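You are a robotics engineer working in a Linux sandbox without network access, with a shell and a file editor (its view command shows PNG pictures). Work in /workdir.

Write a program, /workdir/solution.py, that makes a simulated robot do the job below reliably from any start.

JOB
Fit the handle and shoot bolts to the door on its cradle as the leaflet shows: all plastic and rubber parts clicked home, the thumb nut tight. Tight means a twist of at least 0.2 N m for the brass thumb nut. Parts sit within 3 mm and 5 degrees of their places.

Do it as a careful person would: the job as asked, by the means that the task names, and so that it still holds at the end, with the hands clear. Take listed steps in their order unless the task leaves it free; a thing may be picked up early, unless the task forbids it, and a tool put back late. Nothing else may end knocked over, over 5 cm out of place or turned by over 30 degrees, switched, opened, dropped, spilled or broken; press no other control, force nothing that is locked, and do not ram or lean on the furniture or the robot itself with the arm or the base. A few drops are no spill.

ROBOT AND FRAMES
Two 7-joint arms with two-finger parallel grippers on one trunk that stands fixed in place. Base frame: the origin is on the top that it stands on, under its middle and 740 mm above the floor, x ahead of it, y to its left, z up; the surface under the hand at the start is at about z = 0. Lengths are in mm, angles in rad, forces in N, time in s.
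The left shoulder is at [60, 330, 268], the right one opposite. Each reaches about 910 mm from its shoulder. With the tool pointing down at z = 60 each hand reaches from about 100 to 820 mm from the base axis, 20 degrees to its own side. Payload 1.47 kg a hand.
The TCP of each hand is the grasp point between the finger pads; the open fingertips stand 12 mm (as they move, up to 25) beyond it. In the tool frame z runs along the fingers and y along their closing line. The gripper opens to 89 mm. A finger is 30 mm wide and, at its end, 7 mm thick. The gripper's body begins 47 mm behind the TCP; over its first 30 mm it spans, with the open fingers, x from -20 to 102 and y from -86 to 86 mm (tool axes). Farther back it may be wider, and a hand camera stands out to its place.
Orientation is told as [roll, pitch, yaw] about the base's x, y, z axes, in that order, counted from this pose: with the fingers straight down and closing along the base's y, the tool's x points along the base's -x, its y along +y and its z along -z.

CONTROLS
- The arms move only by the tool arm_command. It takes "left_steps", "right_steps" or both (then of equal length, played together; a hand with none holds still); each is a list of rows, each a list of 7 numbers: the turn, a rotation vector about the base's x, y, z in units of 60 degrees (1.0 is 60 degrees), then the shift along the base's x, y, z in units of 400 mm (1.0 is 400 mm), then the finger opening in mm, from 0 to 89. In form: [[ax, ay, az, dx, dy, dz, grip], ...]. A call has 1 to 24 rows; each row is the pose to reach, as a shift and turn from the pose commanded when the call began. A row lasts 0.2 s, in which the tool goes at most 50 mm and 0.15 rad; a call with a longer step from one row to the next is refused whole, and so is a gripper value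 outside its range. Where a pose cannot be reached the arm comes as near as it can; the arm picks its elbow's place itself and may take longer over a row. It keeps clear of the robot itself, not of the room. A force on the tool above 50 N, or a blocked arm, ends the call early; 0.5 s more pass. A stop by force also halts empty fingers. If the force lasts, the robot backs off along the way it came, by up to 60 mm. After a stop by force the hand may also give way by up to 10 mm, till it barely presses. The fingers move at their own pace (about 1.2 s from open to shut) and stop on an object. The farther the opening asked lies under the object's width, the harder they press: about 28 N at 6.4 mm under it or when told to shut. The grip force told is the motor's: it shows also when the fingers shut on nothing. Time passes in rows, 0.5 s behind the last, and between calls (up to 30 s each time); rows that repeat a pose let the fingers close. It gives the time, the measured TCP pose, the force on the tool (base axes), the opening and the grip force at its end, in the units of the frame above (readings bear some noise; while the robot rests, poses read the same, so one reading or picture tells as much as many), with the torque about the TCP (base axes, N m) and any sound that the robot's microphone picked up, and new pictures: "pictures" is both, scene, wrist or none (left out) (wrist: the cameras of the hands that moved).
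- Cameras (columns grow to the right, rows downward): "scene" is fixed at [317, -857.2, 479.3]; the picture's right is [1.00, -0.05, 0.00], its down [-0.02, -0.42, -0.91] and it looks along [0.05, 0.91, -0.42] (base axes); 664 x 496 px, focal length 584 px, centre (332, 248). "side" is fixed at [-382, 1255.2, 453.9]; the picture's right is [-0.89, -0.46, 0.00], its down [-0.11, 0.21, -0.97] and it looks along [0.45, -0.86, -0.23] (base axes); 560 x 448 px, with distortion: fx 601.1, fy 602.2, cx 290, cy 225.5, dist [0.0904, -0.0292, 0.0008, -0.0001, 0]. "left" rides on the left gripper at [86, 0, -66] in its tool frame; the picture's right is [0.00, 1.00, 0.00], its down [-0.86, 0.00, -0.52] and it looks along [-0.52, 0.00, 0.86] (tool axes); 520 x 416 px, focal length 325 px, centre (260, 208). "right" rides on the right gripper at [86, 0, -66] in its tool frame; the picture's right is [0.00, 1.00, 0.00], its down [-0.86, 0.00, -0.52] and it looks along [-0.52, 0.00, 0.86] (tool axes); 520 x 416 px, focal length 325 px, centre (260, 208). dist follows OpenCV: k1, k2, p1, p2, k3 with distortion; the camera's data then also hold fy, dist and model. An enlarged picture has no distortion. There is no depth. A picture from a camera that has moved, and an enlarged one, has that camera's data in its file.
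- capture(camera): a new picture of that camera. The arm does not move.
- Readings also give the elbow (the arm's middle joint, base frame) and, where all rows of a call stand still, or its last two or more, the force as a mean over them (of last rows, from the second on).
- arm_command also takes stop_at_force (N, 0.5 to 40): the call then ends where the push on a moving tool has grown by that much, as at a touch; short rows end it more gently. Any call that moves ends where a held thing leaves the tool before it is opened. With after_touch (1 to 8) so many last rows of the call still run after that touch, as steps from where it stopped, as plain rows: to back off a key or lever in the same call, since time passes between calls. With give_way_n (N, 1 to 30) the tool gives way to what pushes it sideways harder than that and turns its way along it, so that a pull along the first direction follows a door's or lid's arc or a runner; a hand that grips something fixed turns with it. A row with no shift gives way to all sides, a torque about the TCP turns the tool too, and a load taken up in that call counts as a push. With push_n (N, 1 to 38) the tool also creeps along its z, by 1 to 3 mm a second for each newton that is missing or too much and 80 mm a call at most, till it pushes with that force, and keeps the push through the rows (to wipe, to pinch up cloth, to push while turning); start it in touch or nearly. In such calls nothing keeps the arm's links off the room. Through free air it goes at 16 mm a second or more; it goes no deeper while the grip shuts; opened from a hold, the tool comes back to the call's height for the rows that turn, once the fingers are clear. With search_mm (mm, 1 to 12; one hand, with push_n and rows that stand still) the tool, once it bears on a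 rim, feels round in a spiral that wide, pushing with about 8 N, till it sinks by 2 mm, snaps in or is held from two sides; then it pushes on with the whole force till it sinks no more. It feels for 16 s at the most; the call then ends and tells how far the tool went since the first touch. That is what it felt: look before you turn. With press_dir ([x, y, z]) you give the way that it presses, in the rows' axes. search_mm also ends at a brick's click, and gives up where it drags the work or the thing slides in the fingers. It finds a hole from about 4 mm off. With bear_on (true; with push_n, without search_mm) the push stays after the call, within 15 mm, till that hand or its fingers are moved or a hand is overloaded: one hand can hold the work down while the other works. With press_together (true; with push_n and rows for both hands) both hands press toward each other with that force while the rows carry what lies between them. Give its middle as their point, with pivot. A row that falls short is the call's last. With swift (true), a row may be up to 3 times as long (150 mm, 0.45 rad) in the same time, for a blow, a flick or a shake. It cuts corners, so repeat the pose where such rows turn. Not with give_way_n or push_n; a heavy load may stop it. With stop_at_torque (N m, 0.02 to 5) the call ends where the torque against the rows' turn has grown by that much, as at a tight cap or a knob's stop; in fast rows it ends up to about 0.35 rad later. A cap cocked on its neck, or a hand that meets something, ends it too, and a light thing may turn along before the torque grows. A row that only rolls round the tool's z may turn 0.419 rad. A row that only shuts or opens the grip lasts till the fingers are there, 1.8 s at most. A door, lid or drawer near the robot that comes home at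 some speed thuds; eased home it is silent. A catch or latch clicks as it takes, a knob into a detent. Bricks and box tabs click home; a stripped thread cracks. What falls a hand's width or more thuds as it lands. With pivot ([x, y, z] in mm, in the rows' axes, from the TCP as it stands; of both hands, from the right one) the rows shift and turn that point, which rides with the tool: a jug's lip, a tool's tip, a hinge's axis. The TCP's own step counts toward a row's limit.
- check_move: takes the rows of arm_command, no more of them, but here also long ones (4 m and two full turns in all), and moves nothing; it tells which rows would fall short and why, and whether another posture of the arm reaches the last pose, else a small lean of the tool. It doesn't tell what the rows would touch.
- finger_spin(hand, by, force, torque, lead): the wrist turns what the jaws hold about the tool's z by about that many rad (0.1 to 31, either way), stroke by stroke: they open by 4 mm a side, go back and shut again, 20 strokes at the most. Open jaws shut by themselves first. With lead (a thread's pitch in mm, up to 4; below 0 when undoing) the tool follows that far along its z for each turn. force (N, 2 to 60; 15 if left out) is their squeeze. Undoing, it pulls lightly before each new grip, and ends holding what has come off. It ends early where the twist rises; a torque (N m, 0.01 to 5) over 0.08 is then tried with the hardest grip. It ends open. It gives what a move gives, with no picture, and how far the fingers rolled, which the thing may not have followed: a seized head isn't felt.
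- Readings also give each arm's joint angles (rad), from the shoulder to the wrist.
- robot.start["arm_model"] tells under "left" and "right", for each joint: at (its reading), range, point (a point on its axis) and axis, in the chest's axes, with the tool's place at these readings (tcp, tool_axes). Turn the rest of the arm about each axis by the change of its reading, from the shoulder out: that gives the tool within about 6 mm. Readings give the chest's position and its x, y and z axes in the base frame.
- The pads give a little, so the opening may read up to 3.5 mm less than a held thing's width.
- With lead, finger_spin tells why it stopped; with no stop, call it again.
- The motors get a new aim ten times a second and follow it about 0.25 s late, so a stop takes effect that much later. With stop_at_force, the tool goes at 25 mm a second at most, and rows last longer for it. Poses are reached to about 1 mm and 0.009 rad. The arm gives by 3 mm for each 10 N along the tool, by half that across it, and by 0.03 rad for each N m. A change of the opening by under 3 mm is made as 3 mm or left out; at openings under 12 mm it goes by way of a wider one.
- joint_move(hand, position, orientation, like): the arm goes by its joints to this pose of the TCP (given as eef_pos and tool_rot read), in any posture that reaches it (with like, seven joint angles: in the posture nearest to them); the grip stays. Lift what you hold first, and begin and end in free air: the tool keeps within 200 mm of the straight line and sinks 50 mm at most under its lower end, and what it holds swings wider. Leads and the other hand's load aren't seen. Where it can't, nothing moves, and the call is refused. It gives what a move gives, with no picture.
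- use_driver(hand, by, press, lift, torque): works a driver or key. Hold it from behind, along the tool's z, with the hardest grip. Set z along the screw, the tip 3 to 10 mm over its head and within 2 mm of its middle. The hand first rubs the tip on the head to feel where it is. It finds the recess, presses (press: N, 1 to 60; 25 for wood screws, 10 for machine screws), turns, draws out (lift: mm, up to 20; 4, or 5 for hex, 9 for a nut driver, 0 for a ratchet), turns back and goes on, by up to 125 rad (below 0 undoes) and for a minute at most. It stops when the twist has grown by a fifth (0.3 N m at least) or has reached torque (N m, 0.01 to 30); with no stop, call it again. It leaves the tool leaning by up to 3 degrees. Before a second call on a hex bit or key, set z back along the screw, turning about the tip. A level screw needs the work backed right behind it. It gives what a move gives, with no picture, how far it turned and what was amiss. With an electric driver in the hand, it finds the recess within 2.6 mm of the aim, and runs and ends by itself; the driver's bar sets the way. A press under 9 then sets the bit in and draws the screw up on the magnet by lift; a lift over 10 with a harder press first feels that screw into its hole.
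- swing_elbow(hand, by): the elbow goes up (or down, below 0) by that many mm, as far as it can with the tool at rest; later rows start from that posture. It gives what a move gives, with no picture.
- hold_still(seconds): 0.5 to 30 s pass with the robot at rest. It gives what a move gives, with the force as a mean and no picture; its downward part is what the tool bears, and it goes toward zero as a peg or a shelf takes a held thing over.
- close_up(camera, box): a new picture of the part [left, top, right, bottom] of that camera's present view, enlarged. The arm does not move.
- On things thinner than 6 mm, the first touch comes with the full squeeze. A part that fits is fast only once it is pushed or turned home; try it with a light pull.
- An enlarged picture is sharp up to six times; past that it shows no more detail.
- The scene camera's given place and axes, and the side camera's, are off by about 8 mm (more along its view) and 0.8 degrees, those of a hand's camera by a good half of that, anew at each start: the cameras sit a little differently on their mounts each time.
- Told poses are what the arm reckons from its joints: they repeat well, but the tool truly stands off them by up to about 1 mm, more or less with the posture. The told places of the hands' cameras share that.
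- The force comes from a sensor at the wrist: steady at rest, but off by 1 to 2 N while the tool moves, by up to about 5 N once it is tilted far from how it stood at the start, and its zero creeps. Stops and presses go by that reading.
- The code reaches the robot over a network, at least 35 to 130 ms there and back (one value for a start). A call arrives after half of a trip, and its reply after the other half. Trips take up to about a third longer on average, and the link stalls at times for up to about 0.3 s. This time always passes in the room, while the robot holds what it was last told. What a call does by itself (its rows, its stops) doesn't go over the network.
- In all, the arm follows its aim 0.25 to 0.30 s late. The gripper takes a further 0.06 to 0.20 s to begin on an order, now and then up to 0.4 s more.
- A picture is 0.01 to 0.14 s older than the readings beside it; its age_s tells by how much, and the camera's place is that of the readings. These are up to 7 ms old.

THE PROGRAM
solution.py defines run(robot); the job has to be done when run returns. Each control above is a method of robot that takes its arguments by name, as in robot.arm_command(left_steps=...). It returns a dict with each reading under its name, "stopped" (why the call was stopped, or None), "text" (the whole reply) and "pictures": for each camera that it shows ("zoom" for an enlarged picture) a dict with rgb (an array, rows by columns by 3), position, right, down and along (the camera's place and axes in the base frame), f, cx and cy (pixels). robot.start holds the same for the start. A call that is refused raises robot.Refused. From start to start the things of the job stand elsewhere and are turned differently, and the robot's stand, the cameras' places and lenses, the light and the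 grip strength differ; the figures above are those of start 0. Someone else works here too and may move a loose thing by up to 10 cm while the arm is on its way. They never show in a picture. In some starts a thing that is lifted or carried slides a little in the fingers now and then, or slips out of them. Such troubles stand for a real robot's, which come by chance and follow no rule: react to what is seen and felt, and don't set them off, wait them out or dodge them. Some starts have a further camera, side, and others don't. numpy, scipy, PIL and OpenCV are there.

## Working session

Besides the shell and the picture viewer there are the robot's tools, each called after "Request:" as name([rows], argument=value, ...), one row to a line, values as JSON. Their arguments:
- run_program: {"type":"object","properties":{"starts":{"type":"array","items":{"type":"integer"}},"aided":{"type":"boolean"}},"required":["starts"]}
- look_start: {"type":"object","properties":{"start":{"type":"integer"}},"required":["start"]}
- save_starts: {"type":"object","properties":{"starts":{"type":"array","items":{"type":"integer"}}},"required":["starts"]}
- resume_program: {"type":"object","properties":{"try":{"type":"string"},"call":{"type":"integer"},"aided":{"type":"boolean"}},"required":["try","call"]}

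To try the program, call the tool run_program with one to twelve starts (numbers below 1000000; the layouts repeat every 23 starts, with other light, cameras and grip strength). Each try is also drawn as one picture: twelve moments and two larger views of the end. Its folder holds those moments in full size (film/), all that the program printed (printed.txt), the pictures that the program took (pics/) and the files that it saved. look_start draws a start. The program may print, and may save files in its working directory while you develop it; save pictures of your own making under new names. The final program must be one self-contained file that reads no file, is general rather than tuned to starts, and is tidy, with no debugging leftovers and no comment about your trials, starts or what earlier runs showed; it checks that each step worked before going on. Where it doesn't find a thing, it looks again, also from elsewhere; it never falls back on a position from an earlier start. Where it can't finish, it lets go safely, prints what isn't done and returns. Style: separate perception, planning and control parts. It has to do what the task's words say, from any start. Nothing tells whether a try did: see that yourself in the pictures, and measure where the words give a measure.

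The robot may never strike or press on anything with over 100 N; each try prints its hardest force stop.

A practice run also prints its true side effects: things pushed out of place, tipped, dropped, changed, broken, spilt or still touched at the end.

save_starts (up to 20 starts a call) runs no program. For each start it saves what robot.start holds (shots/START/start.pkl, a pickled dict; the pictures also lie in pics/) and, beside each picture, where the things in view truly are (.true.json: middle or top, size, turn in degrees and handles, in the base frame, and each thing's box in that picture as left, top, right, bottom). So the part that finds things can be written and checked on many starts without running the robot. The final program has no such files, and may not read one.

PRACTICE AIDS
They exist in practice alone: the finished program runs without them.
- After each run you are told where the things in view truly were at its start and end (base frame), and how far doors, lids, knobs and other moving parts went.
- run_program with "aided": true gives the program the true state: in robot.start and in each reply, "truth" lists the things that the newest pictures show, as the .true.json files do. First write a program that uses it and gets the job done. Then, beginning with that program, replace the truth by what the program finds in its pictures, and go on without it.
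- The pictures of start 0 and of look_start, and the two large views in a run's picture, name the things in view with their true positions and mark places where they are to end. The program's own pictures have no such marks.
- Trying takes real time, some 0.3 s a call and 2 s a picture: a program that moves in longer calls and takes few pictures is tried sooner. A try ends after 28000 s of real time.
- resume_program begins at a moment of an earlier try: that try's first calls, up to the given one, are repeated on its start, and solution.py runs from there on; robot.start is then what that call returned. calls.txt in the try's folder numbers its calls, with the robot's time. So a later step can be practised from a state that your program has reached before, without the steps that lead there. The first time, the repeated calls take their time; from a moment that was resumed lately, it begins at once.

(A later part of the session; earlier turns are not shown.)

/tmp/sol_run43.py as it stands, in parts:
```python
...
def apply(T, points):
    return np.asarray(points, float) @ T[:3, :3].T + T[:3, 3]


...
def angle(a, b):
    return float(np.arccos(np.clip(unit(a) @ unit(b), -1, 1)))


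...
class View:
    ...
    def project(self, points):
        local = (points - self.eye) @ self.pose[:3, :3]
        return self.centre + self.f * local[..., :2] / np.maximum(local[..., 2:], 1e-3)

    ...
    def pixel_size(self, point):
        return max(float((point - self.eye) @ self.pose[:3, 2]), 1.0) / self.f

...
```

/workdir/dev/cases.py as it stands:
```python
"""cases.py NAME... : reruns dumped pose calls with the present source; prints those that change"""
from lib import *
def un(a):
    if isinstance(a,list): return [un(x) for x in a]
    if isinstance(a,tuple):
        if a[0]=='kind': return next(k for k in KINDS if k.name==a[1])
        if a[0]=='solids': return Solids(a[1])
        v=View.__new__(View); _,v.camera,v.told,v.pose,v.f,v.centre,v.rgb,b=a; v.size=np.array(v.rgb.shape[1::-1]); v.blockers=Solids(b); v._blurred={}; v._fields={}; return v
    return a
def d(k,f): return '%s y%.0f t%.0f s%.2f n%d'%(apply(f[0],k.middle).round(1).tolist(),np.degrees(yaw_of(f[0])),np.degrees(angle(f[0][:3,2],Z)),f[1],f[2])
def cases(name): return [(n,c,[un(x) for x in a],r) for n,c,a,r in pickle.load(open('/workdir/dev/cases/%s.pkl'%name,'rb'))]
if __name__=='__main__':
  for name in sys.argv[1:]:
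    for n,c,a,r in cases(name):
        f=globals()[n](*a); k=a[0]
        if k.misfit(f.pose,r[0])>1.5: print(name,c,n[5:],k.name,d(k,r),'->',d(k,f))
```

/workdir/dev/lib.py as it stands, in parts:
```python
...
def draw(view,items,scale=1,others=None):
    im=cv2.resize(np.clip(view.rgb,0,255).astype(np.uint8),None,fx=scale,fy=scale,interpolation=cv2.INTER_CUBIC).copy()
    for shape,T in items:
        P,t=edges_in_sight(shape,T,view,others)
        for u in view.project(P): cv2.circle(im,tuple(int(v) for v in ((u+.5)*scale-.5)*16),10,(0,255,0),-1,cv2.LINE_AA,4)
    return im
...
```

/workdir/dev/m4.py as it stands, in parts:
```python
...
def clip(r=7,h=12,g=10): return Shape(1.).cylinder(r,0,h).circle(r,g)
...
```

```bash
cd /workdir && sed -n 400,800p src/70_job.py
```

```text
            self.let_go(min(hand.gap + 12, 89))
        else:
            part.pose, self.load = self.rig.loss.get(hand, hand.pose) @ held, None
            part.pose = shifted(part.pose, (self.others(part).level_under(part.middle) + 8 - part.middle[2]) * Z)

    def shove(self, part):
        """Pushes or drags a part to where it lies more freely; tells whether there was a way to."""
        choice = self.planner(part).shove(part)
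        if choice is None:
            return False
        hand, tool, shift, dragging = choice
        try:
            self.go(hand, shifted(tool, HEADROOM * Z))
            hand.jaws(0)
            start = tool
            flat = part.kind in THIN_KINDS and self.others(part).level_under(part.middle) > part.middle[2] - 4
            if dragging or flat:
                hand.move(shifted(tool, -4 * Z), stride=3, stop_at_force=2)
                start = hand.pose if distance(hand.pose, tool) < 5 else tool
            hand.reach(start, stride=5, stop_at_force=5)
            if dragging:
                hand.change_push(3 - max(hand.force[2], 0))
                start = hand.pose
                hand.move(shifted(start, shift), stride=3, stop_at_force=14)
            else:
                for _ in range(3):  # a part that sticks for a moment is pushed on
                    if not hand.move(shifted(start, shift + 3 * unit(shift)), stride=5, stop_at_force=6):
                        break
            part.pose = shifted(part.pose, (hand.pose - start)[:3, 3] * (1, 1, 0))
            hand.move(shifted(hand.pose, 4 * Z if dragging else -3 * unit(shift)))
            end = hand.pose
            hand.rise(HEADROOM)
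            if distance(hand.pose, end) < HEADROOM - 15:  # an arm that can't rise here goes back the way it came
                for T in (end, shifted(end, (start - end)[:3, 3] * (1, 1, 0)), shifted(tool, HEADROOM * Z)):
                    hand.move(T, stride=30)
        except Trouble:
            self.failed.append((hand, tool))
            hand.rise(HEADROOM)
            raise
        finally:
            part.views = []
        return True

    def clear_away(self, part):
        """Carries or pushes aside a part that is in the way; tells whether there was a way to."""
        if not (part.views or self.inspect(part)):
            return True
        if self.planner(part).journey(part)[1] is None:
            part.failures += 2
            return self.shove(part)
        self.carry(part)
        part.failures += 1
        return True

    def make_room(self, part, seats):
        """Helps a part that can't be taken: by moving aside a loose part near it or its goal, or by pushing it."""
        if part.failures == 1:
            part.views = []
            return
        places = np.array([part.middle] + [apply(seat.pose, part.kind.middle) for seat in seats[:1]])
        spans = {other: np.linalg.norm(places - other.middle, axis=1).min() - other.kind.radius
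                 for other in self.bench.loose() if other is not part and other.failures < 2}
        near = sorted((other for other in spans if spans[other] < 70), key=spans.get)[:3]
        in_way = (other for other in near if part.failures > 4
                  or other.kind not in THIN_KINDS and self.planner(part, other).journey(part, seats)[1])
        if not (any(map(self.clear_away, in_way)) or self.shove(part) or any(map(self.clear_away, near))):
            part.views = []
            if part.failures > 4:
                self.bench.dismiss(part)
            raise Trouble(f"no way was found to take the {part.kind.name}")


class Fitter(Worker):
    """Does the leaflet's steps."""

    CARE = 10.0

    def seat(self, x, y, z, release, anchor, perch=0.0, yaw=0.0):
        """A berth given in the frame of the door."""
        return Berth(self.bench.door.pose @ at(x, y, z, yaw), release, self.CARE, anchor, perch)

    def seat_under(self, part, berth):
        """A berth's pose as the views of a part show it, if they show the part at home or perched there."""
        kind = part.kind
        if np.linalg.norm(part.middle - apply(berth.pose, kind.middle)) > 15:
            return None
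        seat = self.seat_in_sight(part, berth.pose, berth.anchor, part.views)
        sight = part.middle - part.views[0].eye  # a single view doesn't tell how far off the part is
        for height in (0, berth.perch):
            rise = np.clip(apply(seat, kind.middle)[2] + height - part.middle[2], -2.5, 2.5) * (len(part.views) == 1)
            if kind.misfit(shifted(part.pose, rise * sight / sight[2]), shifted(seat, height * Z)) < kind.tolerance:
                return seat
        return None

    def fit_part(self, kind, seats, fasten):
        """Brings a part to the first of some seats and makes it fast there; gives the seat that it has filled."""
        self.rig.clicks, tries = 0, 0
        for _ in attempts(40, f"fitting a {kind.name}"):
            try:
                part, fast = self.find(kind, apply(seats[0].pose, kind.middle)), False
                berth = min(seats, key=lambda berth: distance(berth.pose, part.pose))
                seat = self.seat_under(part, berth)
                if seat is None or berth is not seats[0] or tries >= 2:
                    self.rig.clicks, tries = 0, 0
                    fast = not self.carry(part, seats) and seat is not None
                    if not fast:
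                        continue
                tries += 1
                if fasten is None or fasten(part, berth._replace(pose=seat)) or (fast and kind is not NUT):
                    part.loose, part.pose = False, part.pose if kind is CRANK else kind.twin(seat, part.pose)
                    return berth
                part.views = []
            except Trouble as trouble:
                print(trouble)

    def fit_parts(self, kind, seats, fasten=None):
        """Fills some seats in their order. Those that are still free can hold a part while it is gripped anew."""
        while seats:
            filled = self.fit_part(kind, seats, fasten)
            seats = [berth for berth in seats if berth is not filled]

    def bring_tips(self, part, point, gap, opening, leans):
        """Brings the fingertips over a point of a seated part. Gives the hand and the pose that touches it."""
        choice = self.planner(part).touch(point, gap, opening - gap, leans)
        if choice is None:
            raise Trouble(f"the fingers can't get at the {part.kind.name}")
        hand, tool = choice
        try:
            self.go(hand, shifted(tool, HEADROOM * Z))
        except Trouble:
            self.failed.append(choice)
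            raise
        hand.jaws(opening)
        return choice

    def press(self, part, berth):
        """Presses a part home with the fingertips; tells whether it clicked."""
        point = apply(berth.pose, part.shape.solids.corners[:, 2].max() * Z)
        gap = 15.0 if part.kind is BUSH else 0.0
        hand, tool = self.bring_tips(part, point, gap, gap, np.radians((0,) if gap else (0, 8, -8, 16, -16)))
        hand.move(shifted(tool, (berth.perch + 3.5) * Z), stride=5, stop_at_force=5)
        if distance(hand.pose, tool) < berth.perch + 6:
            for push in (13, 25, 37):
                hand.bear_down(6, push_n=push, give_way_n=2)
                if self.rig.clicks > 0:
                    break
            else:
                hand.change_push(43 - max(hand.force[2], 35))
            hand.change_push(-max(hand.force[2], 0))
        hand.rise(HEADROOM)
        if self.rig.clicks < 1:
            self.failed.append((hand, tool))
        return self.rig.clicks > 0

    def tighten(self, nut, berth):
        """Runs the nut down the stud; tells whether it then resists a twist of over 0.2 N m."""
        lowest = berth.pose[2, 3] + 4
        hand, tool = self.bring_tips(nut, np.r_[nut.pose[:2, 3], max(nut.pose[2, 3] + 4, lowest)], 24.8, 38.0, [0.0])
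        hand.reach(tool, stride=5, stop_at_force=5)
        twist = 0.0
        for _ in range(7):
            reply = self.rig.call("finger_spin", hand=hand.name, by=31, force=20, torque=0.27, lead=1)
            hand.opening = hand.gap
            hand.move(shifted(hand.pose, max(lowest + fingertip(24.8) - hand.pose[2, 3], 0) * Z))
            if reply["stopped"] and "twist" in reply["stopped"]:
                twist = self.try_twist(hand)
                if twist > 0.215:
                    break
        hand.rise(60)
        view = hand.look(apply(berth.pose, NUT.middle), 70)
        axis = pose(berth.pose[:3, :3], np.r_[berth.anchor.pose[:2, 3], berth.pose[2, 3]])
        seat = seat_as_seen(axis, berth.anchor, [view], self.others(nut, berth.anchor))
        found = fit(NUT.shape, seat, [view], (0.01, 0.01, 0.01, 0.3, 0.3, 4), (4, 2, 1, 0.5), self.others(nut))
        nut.pose = found.pose
        print(f"the thumb nut resists {twist:.2f} N m, {found.pose[2, 3] - seat[2, 3]:.1f} mm above its seat")
        return twist > 0.215 and found.pose[2, 3] - seat[2, 3] < 3.5

    def try_twist(self, hand):
        """Turns the nut on with the hardest grip, and gives the largest twist that it resisted."""
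        opening, twists = hand.opening, []
        hand.jaws(0)
        rest = hand.twist
        for _ in range(4):
            self.rig.play({hand: [hand.pose @ at(yaw=0.012 * k) for k in (1, 2, 2)]})
            twists.append(abs(hand.twist - rest))
            if twists[-1] > 0.25:
                break
        hand.jaws(opening)
        return max(twists)

    # ---------------------------------------------------------------- the door

    def clear_cradle(self):
        """Moves aside the loose parts that lie on the cradle or in the door."""
        bench = self.bench
        bench.scan(self.sweep([bench.cradle.pose[:3, 3]], 400), SMALL_KINDS)
        for _ in attempts(20, "clearing the cradle"):
            parts = [part for part in bench.loose() if lies_over(bench.cradle, part) or lies_over(bench.door, part)]
            if not parts:
                return
            try:
                if parts[0].views or self.inspect(parts[0]):
                    self.carry(parts[0])
            except Trouble as trouble:
                print(trouble)

    def nest_handle(self):
        """Puts the handle into its nest, or sees to it that it still lies there."""
        self.clear_cradle()
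        for handle in self.bench.fitted(HANDLE):
            handle.loose, handle.views = True, []
        # Aimed at the tab by the spindle: one that met the lever's end would tilt the handle in the fingers.
        seat = self.bench.cradle.pose @ at(SPINDLE_X, 1.0, CRADLE_FLOOR, -PI / 2)
        self.fit_parts(HANDLE, [Berth(seat, 2.5, self.CARE, self.bench.cradle)])

    def see_door(self, first_heading):
        """The door's pose, from above its last known place."""
        bench, door = self.bench, self.bench.door
        others, middle, views = bench.solids([door]), door.pose[:3, 3], []
        for heading in (0, PI, PI / 2, -PI / 2):
            views += self.sweep([middle], 420, first_heading + heading)
            poses = [door.pose, shifted(door.pose, -middle[2] * Z)]
            poses += [bench.cradle.pose @ at(z=CRADLE_TOP + height) for height in (0, 8)]
            poses += [find_door(view, middle * (1, 1, 0), 130, 130).pose for view in views[-1:]]
            found = best_fit(DOOR, poses, views[-1:], (0.05, 0.05, 0.05, 6, 6, 3), (6, 3, 1.5, 0.8), others)
            if found.score < 0.36 and len(views) > 1:
                found = find_fallen_door(views, middle, others)
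            if found.score > (0.36 if len(views) < 3 else 0.28) and found.seen > 200:
                return found.pose
        raise Stuck("the door is lost from sight")

    def set_jaws(self, opening):
        for hand in self.hands:
            hand.opening = opening
        self.rig.play({hand: [hand.pose] for hand in self.hands})

    def grip_door(self, grips):
        """Shuts both hands on the door's wall, and gives their poses in the door's frame."""
        door, targets = self.bench.door, {}
        for hand in self.hands:
            found = fit(DOOR, door.pose, [hand.look(apply(hand.pose, (0, 0, 70)), 300)],
                        (0.003, 0.003, 0.01, 3, 3, 0.5), (4, 2, 1, 0.5), self.bench.solids([door]))
            planned, seen = door.pose @ grips[hand], found.pose @ grips[hand]
            if found.score < 0.3 or distance(seen, planned) > 5:
                raise Trouble("the door is not where it was seen")
            targets[hand] = pose(planned[:3, :3], seen[:3, 3])
        if self.rig.move(targets, stride=5, stop_at_force=6):
            raise Trouble("the fingers met something on their way to the door")
        self.set_jaws(0)
        return {hand: inverse(door.pose) @ hand.pose for hand in self.hands}

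    def move_door(self, grips, target, **options):
        """Takes the held door to a pose, and notes how far it has come; tells why it was stopped."""
        if not all(0.7 < hand.gap < 5 for hand in self.hands):
            raise Trouble("the fingers don't hold the door as they should")
        stopped = self.rig.move({hand: target @ grip for hand, grip in grips.items()}, **options)
        lag = np.mean([(hand.pose - target @ grip)[:3, 3] for hand, grip in grips.items()], axis=0)
        self.bench.door.pose = shifted(target, lag)
        return stopped

    def lift_door(self, grips, goal):
        """Takes the held door up and over to another place, where it clears the spindle."""
        start = self.bench.door.pose
        first, last = (shifted(T, (112 - apply(T, DOOR.solids.corners)[:, 2].min()) * Z) for T in (start, goal))
        across = difference(last, first)
        shares = np.linspace(0, 1, int(np.linalg.norm(across[:3]) / 0.12) + 2)
        for waypoint in (shifted(start, 12 * Z), *(moved(first, share * across) for share in shares)):
            if self.move_door(grips, waypoint, stride=25):
                raise Trouble("the door slipped or met something on its way")

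    def set_door_down(self):
        """Lowers the hands that still hold the door till it rests on something."""
        for _ in range(2):
            ends = {hand: shifted(hand.pose, (28 - hand.pose[2, 3]) * Z) for hand in self.hands if 0.7 < hand.gap < 12}
            if not ends or "left the tool" not in (self.rig.move(ends, stride=5, stop_at_force=6) or ""):
                return

    def carry_door(self, goal, home):
        """Lifts the door with both hands and lowers it at a goal. Where it catches on the spindle, it goes home."""
        door = self.bench.door
        grips = self.planner(door).door_grips([door.pose, goal, home])
        if grips is None:
            raise Trouble("no way was found to hold the door")
        for hand in sorted(self.hands, key=lambda hand: hand.parked):
            self.go(hand, shifted(door.pose @ grips[hand], 60 * Z), alone=False)
        self.set_jaws(18)
        try:
            grips = self.grip_door(grips)
            self.lift_door(grips, goal)
            views = [hand.look(apply(hand.pose, (0, 0, 30)), 300) for hand in self.hands]
            above = door.pose
            found = fit(DOOR, above, views, (0.02, 0.02, 0.02, 3, 3, 3), (6, 3, 1.5, 0.8))
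            if found.score > 0.35 and door_misfit(found.pose, above) > 2.5:
                grips = {hand: inverse(found.pose) @ hand.pose for hand in self.hands}
                self.move_door(grips, shifted(goal, (above - goal)[2, 3] * Z), stride=10)
            for _ in range(2):
                self.move_door(grips, shifted(goal, -Z), stride=4.5, stop_at_force=8)
            if door.pose[2, 3] > CRADLE_TOP + 10:
                self.lift_door(grips, home)
                self.move_door(grips, shifted(home, 20 * Z), stride=25)
                raise Trouble("the door caught on the spindle")
        except Trouble:
            self.set_door_down()
            raise
        finally:
            self.set_jaws(18)
            self.rig.move({hand: shifted(hand.pose, 70 * Z) for hand in self.hands}, stride=30)

    def lay_door(self):
        """Lays the door on the cradle. One that has come down elsewhere first goes back, to show the handle."""
        door, seat = self.bench.door, self.bench.cradle.pose @ at(z=CRADLE_TOP)
        home = door.pose
        self.clear_cradle()
        for attempt in attempts(12, "laying the door on the cradle"):
            door.pose = self.see_door(attempt // 3 * PI)
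            if door_is_seated(door.pose, seat):
                door.pose = seat
                return
            misfit, on_bench = door_misfit(door.pose, seat), apply(door.pose, DOOR.solids.corners)[:, 2].max() < 32
            if on_bench:
                home = door.pose
                if attempt:
                    self.nest_handle()
            try:
                self.carry_door(seat if on_bench or misfit < 16 else home, home)
            except Trouble as trouble:
                print(trouble)

    # ---------------------------------------------------------------- the steps

    def steps(self):
        """The leaflet's steps in their order, each with what does it."""
        bench = self.bench

        def last(kind):
            return bench.fitted(kind)[-1]

        def hub(kind):
            return apply(inverse(bench.door.pose), last(kind).pose[:3, 3])[:2]

        def pin(side):
            crank = CRANK.twin(last(CRANK).pose, bench.door.pose)
            return apply(inverse(bench.door.pose) @ crank, (20 * side, 0, 0))[:2]

        def bolts():
            for side in (-1, 1):
                x, y = pin(side)
                yaw = np.arctan2(-180 * side - y, SPINDLE_X + 20 * side - x)
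                self.fit_parts(BOLT, [self.seat(x, y, BOSS_TOP, 4, last(CRANK), yaw=yaw)])

        def lay(kind, z, release, anchor):
            self.fit_parts(kind, [self.seat(*hub(anchor), z, release, last(anchor))])

        def click(kind, places, z, anchor):
            self.fit_parts(kind, [self.seat(*place, z, 2.5, anchor, perch=1.7) for place in places], self.press)

        def nut():
            self.fit_parts(NUT, [self.seat(*hub(CRANK), 33, 6.5, last(CRANK), perch=6)], self.tighten)

        return [("look at the bench", self.explore),
                ("put the handle into its nest", self.nest_handle),
                ("lay the door on the cradle", self.lay_door),
                ("click the bush home", lambda: click(BUSH, [hub(HANDLE)], 6, last(HANDLE))),
                ("put the crank on the spindle", lambda: lay(CRANK, 14, 0.5, HANDLE)),
                ("put the shoot bolts on their pins", bolts),
                ("click the clips home", lambda: click(CLIP, [pin(-1), pin(1)], 22, last(CRANK))),
                ("click the bolt guides home", lambda: click(GUIDE, GUIDE_BOSSES, BOSS_TOP, bench.door)),
                ("put the washer on", lambda: lay(WASHER, 30, 3, CRANK)),
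                ("tighten the thumb nut", nut),
                ("click the buffers home", lambda: click(BUFFER, BUFFER_BOSSES, 12, bench.door))]

    def work(self):
        """Does the steps; gives those that are not done."""
        steps = self.steps()
        try:
            while steps:
                steps[0][1]()
                print("done:", steps.pop(0)[0])
        except (Stuck, Trouble) as trouble:
            print(trouble)
        for hand in self.hands:
            try:
                if self.load and self.load[0] is hand:
                    self.recover(hand)
                self.park(hand)
            except Trouble as trouble:
                print(trouble)
        return [name for name, _ in steps]


def run(robot):
    undone = Fitter(robot).work()
    print("NOT DONE: " + "; ".join(undone) if undone else "All steps are done.")
```

```bash
cd /workdir/dev && cat > t30.py <<'EOF'
from cases import *
ims=[]
for name in ('c_43_59','c_37_31','c_39_36'):
    for n,c,a,r in cases(name):
        k=a[0]
        t=np.degrees(angle(r[0][:3,2],Z))
        if 60<t<120:
            vs=a[2] if isinstance(a[2],list) else [a[2]]
            print(len(ims),name,c,n,d(k,r),len(vs), r[0][:3,2].round(2))
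            for v in vs:
                im=draw(v,[(k.shape,r[0])])
                im0=np.clip(v.rgb,0,255).astype(np.uint8)
                u=v.project(apply(r[0],k.middle)); h=int(14/v.pixel_size(r[0][:3,3]))
                def crop(im): 
                    M=np.array([[90/h,0,90-u[0]*90/h],[0,90/h,90-u[1]*90/h]]); return cv2.warpAffine(im,M,(180,180))
                c0=crop(im0); cv2.putText(c0,'%s %s'%(name[2:],c),(2,12),0,.4,(255,255,0),1)
                ims.append(np.vstack([c0,crop(im)]))
while len(ims)%9: ims.append(ims[0]*0)
print(len(ims))
for i in range(0,len(ims),27):
    cv2.imwrite('/tmp/a%d.png'%(i//27),np.vstack([np.hstack(ims[j:j+9]) for j in range(i,min(i+27,len(ims)),9)])[...,::-1])
EOF
python t30.py
```

```text
0 c_43_59 251 pose_from_one [156.2, -236.9, 6.9] y-121 t90 s0.77 n154 1 [ 0.86 -0.52 -0.01]
1 c_43_59 253 pose_from_one [156.3, -236.8, 6.9] y-121 t91 s0.76 n154 1 [ 0.85 -0.52 -0.01]
2 c_43_59 255 pose_from_two [156.3, -236.7, 7.4] y-121 t91 s0.75 n298 2 [ 0.86 -0.52 -0.02]
4 c_43_59 264 pose_from_one [149.6, -193.0, 6.9] y96 t90 s0.75 n125 1 [-0.99 -0.11 -0.  ]
5 c_43_59 266 pose_from_two [148.9, -192.9, 8.1] y93 t88 s0.73 n285 2 [-1.   -0.06  0.03]
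7 c_43_59 276 pose_in_hand [435.1, -77.7, 32.2] y-144 t92 s0.82 n87 1 [ 0.59 -0.8  -0.03]Traceback (most recent call last):
  File "/workdir/dev/t30.py", line 11, in <module>
    im=draw(v,[(k.shape,r[0])])
  File "/workdir/dev/lib.py", line 7, in draw
    im=cv2.resize(np.clip(view.rgb,0,255).astype(np.uint8),None,fx=scale,fy=scale,interpolation=cv2.INTER_CUBIC).copy()
                          ^^^^^^^^
AttributeError: 'numpy.ndarray' object has no attribute 'rgb'
```

```bash
cd /workdir/dev && sed -i 's/vs=a\[2\] if isinstance(a\[2\],list) else \[a\[2\]\]/vs=a[3] if n=="pose_in_hand" else a[2]; vs=vs if isinstance(vs,list) else [vs]/' t30.py && python t30.py
```

```text
0 c_43_59 251 pose_from_one [156.2, -236.9, 6.9] y-121 t90 s0.77 n154 1 [ 0.86 -0.52 -0.01]
1 c_43_59 253 pose_from_one [156.3, -236.8, 6.9] y-121 t91 s0.76 n154 1 [ 0.85 -0.52 -0.01]
2 c_43_59 255 pose_from_two [156.3, -236.7, 7.4] y-121 t91 s0.75 n298 2 [ 0.86 -0.52 -0.02]
4 c_43_59 264 pose_from_one [149.6, -193.0, 6.9] y96 t90 s0.75 n125 1 [-0.99 -0.11 -0.  ]
5 c_43_59 266 pose_from_two [148.9, -192.9, 8.1] y93 t88 s0.73 n285 2 [-1.   -0.06  0.03]
7 c_43_59 276 pose_in_hand [435.1, -77.7, 32.2] y-144 t92 s0.82 n87 1 [ 0.59 -0.8  -0.03]
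8 c_43_59 327 pose_from_one [281.2, -175.6, 81.0] y88 t89 s0.60 n157 1 [-1.    0.04  0.01]
9 c_43_59 329 pose_from_two [281.2, -175.3, 81.9] y88 t88 s0.43 n310 2 [-1.    0.04  0.03]
11 c_43_59 335 pose_from_one [298.5, -161.8, 60.9] y-51 t90 s0.81 n154 1 [0.78 0.63 0.01]
12 c_43_59 417 pose_in_hand [436.5, -88.9, 36.7] y-180 t90 s0.57 n127 1 [-0.  1.  0.]
13 c_43_59 425 pose_from_one [436.2, -93.3, 6.9] y-179 t90 s0.81 n123 1 [ 0.01 -1.   -0.01]
14 c_43_59 489 pose_from_one [282.3, -177.0, 80.9] y-180 t90 s0.70 n120 1 [ 0. -1. -0.]
15 c_43_59 491 pose_from_two [282.3, -177.0, 80.9] y-180 t91 s0.45 n301 2 [ 0.   -1.   -0.03]
17 c_43_59 497 pose_from_one [303.2, -178.5, 60.9] y132 t90 s0.79 n110 1 [-0.74 -0.68  0.  ]
18 c_43_59 507 pose_in_hand [437.6, -77.7, 34.0] y13 t90 s0.80 n85 1 [ 0.21 -0.98  0.  ]
19 c_43_59 509 pose_in_hand [436.1, -76.2, 36.3] y0 t90 s0.65 n89 1 [-0.01 -1.    0.  ]
20 c_37_31 417 pose_from_one [244.4, -101.0, 6.9] y91 t90 s0.16 n174 1 [-1.   -0.01  0.  ]
21 c_37_31 419 pose_from_two [258.1, -92.6, 19.3] y-91 t106 s0.35 n269 2 [ 0.96 -0.02 -0.27]
23 c_37_31 433 pose_from_one [282.7, -108.7, 6.9] y-107 t90 s0.53 n119 1 [ 0.96 -0.29  0.  ]
24 c_37_31 438 pose_from_one [283.3, -108.8, 6.9] y-106 t90 s0.53 n116 1 [ 0.96 -0.27 -0.  ]
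25 c_37_31 440 pose_from_two [283.0, -107.4, 15.5] y73 t89 s0.65 n339 2 [-0.96  0.28  0.03]
27 c_37_31 467 pose_from_one [283.4, -107.3, 15.5] y74 t88 s0.77 n155 1 [-0.96  0.28  0.03]
28 c_37_31 469 pose_from_two [283.5, -106.8, 15.3] y74 t88 s0.59 n303 2 [-0.96  0.28  0.04]
30 c_37_31 477 pose_from_one [283.2, -107.2, 15.5] y73 t88 s0.76 n155 1 [-0.96  0.29  0.03]
31 c_37_31 479 pose_from_two [283.3, -106.7, 15.5] y74 t88 s0.61 n303 2 [-0.96  0.28  0.04]
33 c_37_31 497 pose_from_one [283.6, -107.1, 15.5] y74 t88 s0.71 n135 1 [-0.96  0.28  0.03]
34 c_37_31 499 pose_from_two [284.0, -107.0, 14.9] y75 t91 s0.66 n300 2 [-0.97  0.26 -0.02]
36 c_37_31 514 pose_from_one [282.7, -107.0, 15.5] y74 t88 s0.78 n136 1 [-0.96  0.27  0.03]
37 c_37_31 516 pose_from_two [282.1, -107.0, 17.0] y74 t90 s0.73 n285 2 [-0.96  0.27  0.  ]
39 c_37_31 556 pose_from_one [283.7, -107.3, 15.5] y74 t88 s0.75 n124 1 [-0.96  0.28  0.03]
40 c_37_31 558 pose_from_two [283.9, -106.6, 14.5] y74 t89 s0.57 n268 2 [-0.96  0.27  0.02]
42 c_37_31 567 pose_from_one [282.8, -107.7, 15.4] y74 t89 s0.69 n166 1 [-0.96  0.28  0.02]
43 c_37_31 569 pose_from_two [282.8, -107.6, 14.6] y72 t86 s0.62 n316 2 [-0.95  0.31  0.06]
45 c_37_31 582 pose_from_one [285.7, -108.4, 6.9] y73 t90 s0.45 n123 1 [-0.96  0.29  0.  ]
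46 c_37_31 584 pose_from_two [283.9, -106.7, 15.9] y73 t91 s0.62 n293 2 [-0.96  0.29 -0.02]
48 c_37_31 600 pose_from_one [278.4, -112.8, 6.9] y74 t90 s0.66 n168 1 [-0.96  0.28 -0.  ]
49 c_37_31 602 pose_from_two [281.1, -112.0, 16.7] y72 t90 s0.73 n280 2 [-0.95  0.3   0.  ]
51 c_37_31 612 pose_from_one [281.1, -111.9, 16.6] y73 t90 s0.81 n157 1 [-0.96  0.29 -0.  ]
52 c_37_31 614 pose_from_two [281.1, -112.5, 17.6] y73 t90 s0.69 n299 2 [-0.96  0.28 -0.01]
54 c_39_36 282 pose_from_one [155.6, -236.9, 6.9] y-120 t90 s0.80 n110 1 [ 0.86 -0.5  -0.  ]
55 c_39_36 284 pose_from_one [155.8, -237.0, 6.9] y-120 t90 s0.77 n110 1 [ 0.86 -0.5  -0.01]
56 c_39_36 286 pose_from_two [156.9, -236.1, 8.3] y-120 t87 s0.70 n296 2 [ 0.86 -0.5   0.05]
58 c_39_36 293 pose_from_one [155.1, -230.0, 6.9] y61 t90 s0.76 n154 1 [-0.87  0.49 -0.  ]
59 c_39_36 295 pose_from_two [154.1, -228.5, 8.2] y61 t91 s0.69 n308 2 [-0.87  0.49 -0.02]
61 c_39_36 302 pose_from_one [151.8, -206.6, 6.9] y71 t90 s0.69 n129 1 [-0.95  0.32 -0.  ]
62 c_39_36 304 pose_from_two [153.1, -207.1, 8.7] y-109 t87 s0.76 n322 2 [ 0.95 -0.32  0.05]
64 c_39_36 311 pose_from_one [143.0, -193.9, 6.9] y75 t90 s0.68 n129 1 [-0.96  0.27 -0.  ]
65 c_39_36 313 pose_from_two [141.6, -193.6, 8.8] y75 t93 s0.73 n225 2 [-0.97  0.26 -0.05]
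67 c_39_36 328 pose_in_hand [422.3, -88.3, 32.3] y-166 t90 s0.76 n84 1 [ 0.25 -0.97 -0.  ]
68 c_39_36 380 pose_from_one [281.4, -178.0, 89.9] y-180 t90 s0.53 n110 1 [ 0. -1. -0.]
69 c_39_36 382 pose_from_two [286.8, -196.6, 106.5] y90 t76 s0.46 n283 2 [-0.97 -0.    0.24]
71 c_39_36 388 pose_from_one [294.8, -158.1, 60.8] y-178 t90 s0.85 n124 1 [ 0.03 -1.   -0.01]
72 c_39_36 399 pose_in_hand [435.3, -220.7, 32.2] y49 t90 s0.84 n74 1 [-0.03  1.   -0.  ]
81
```

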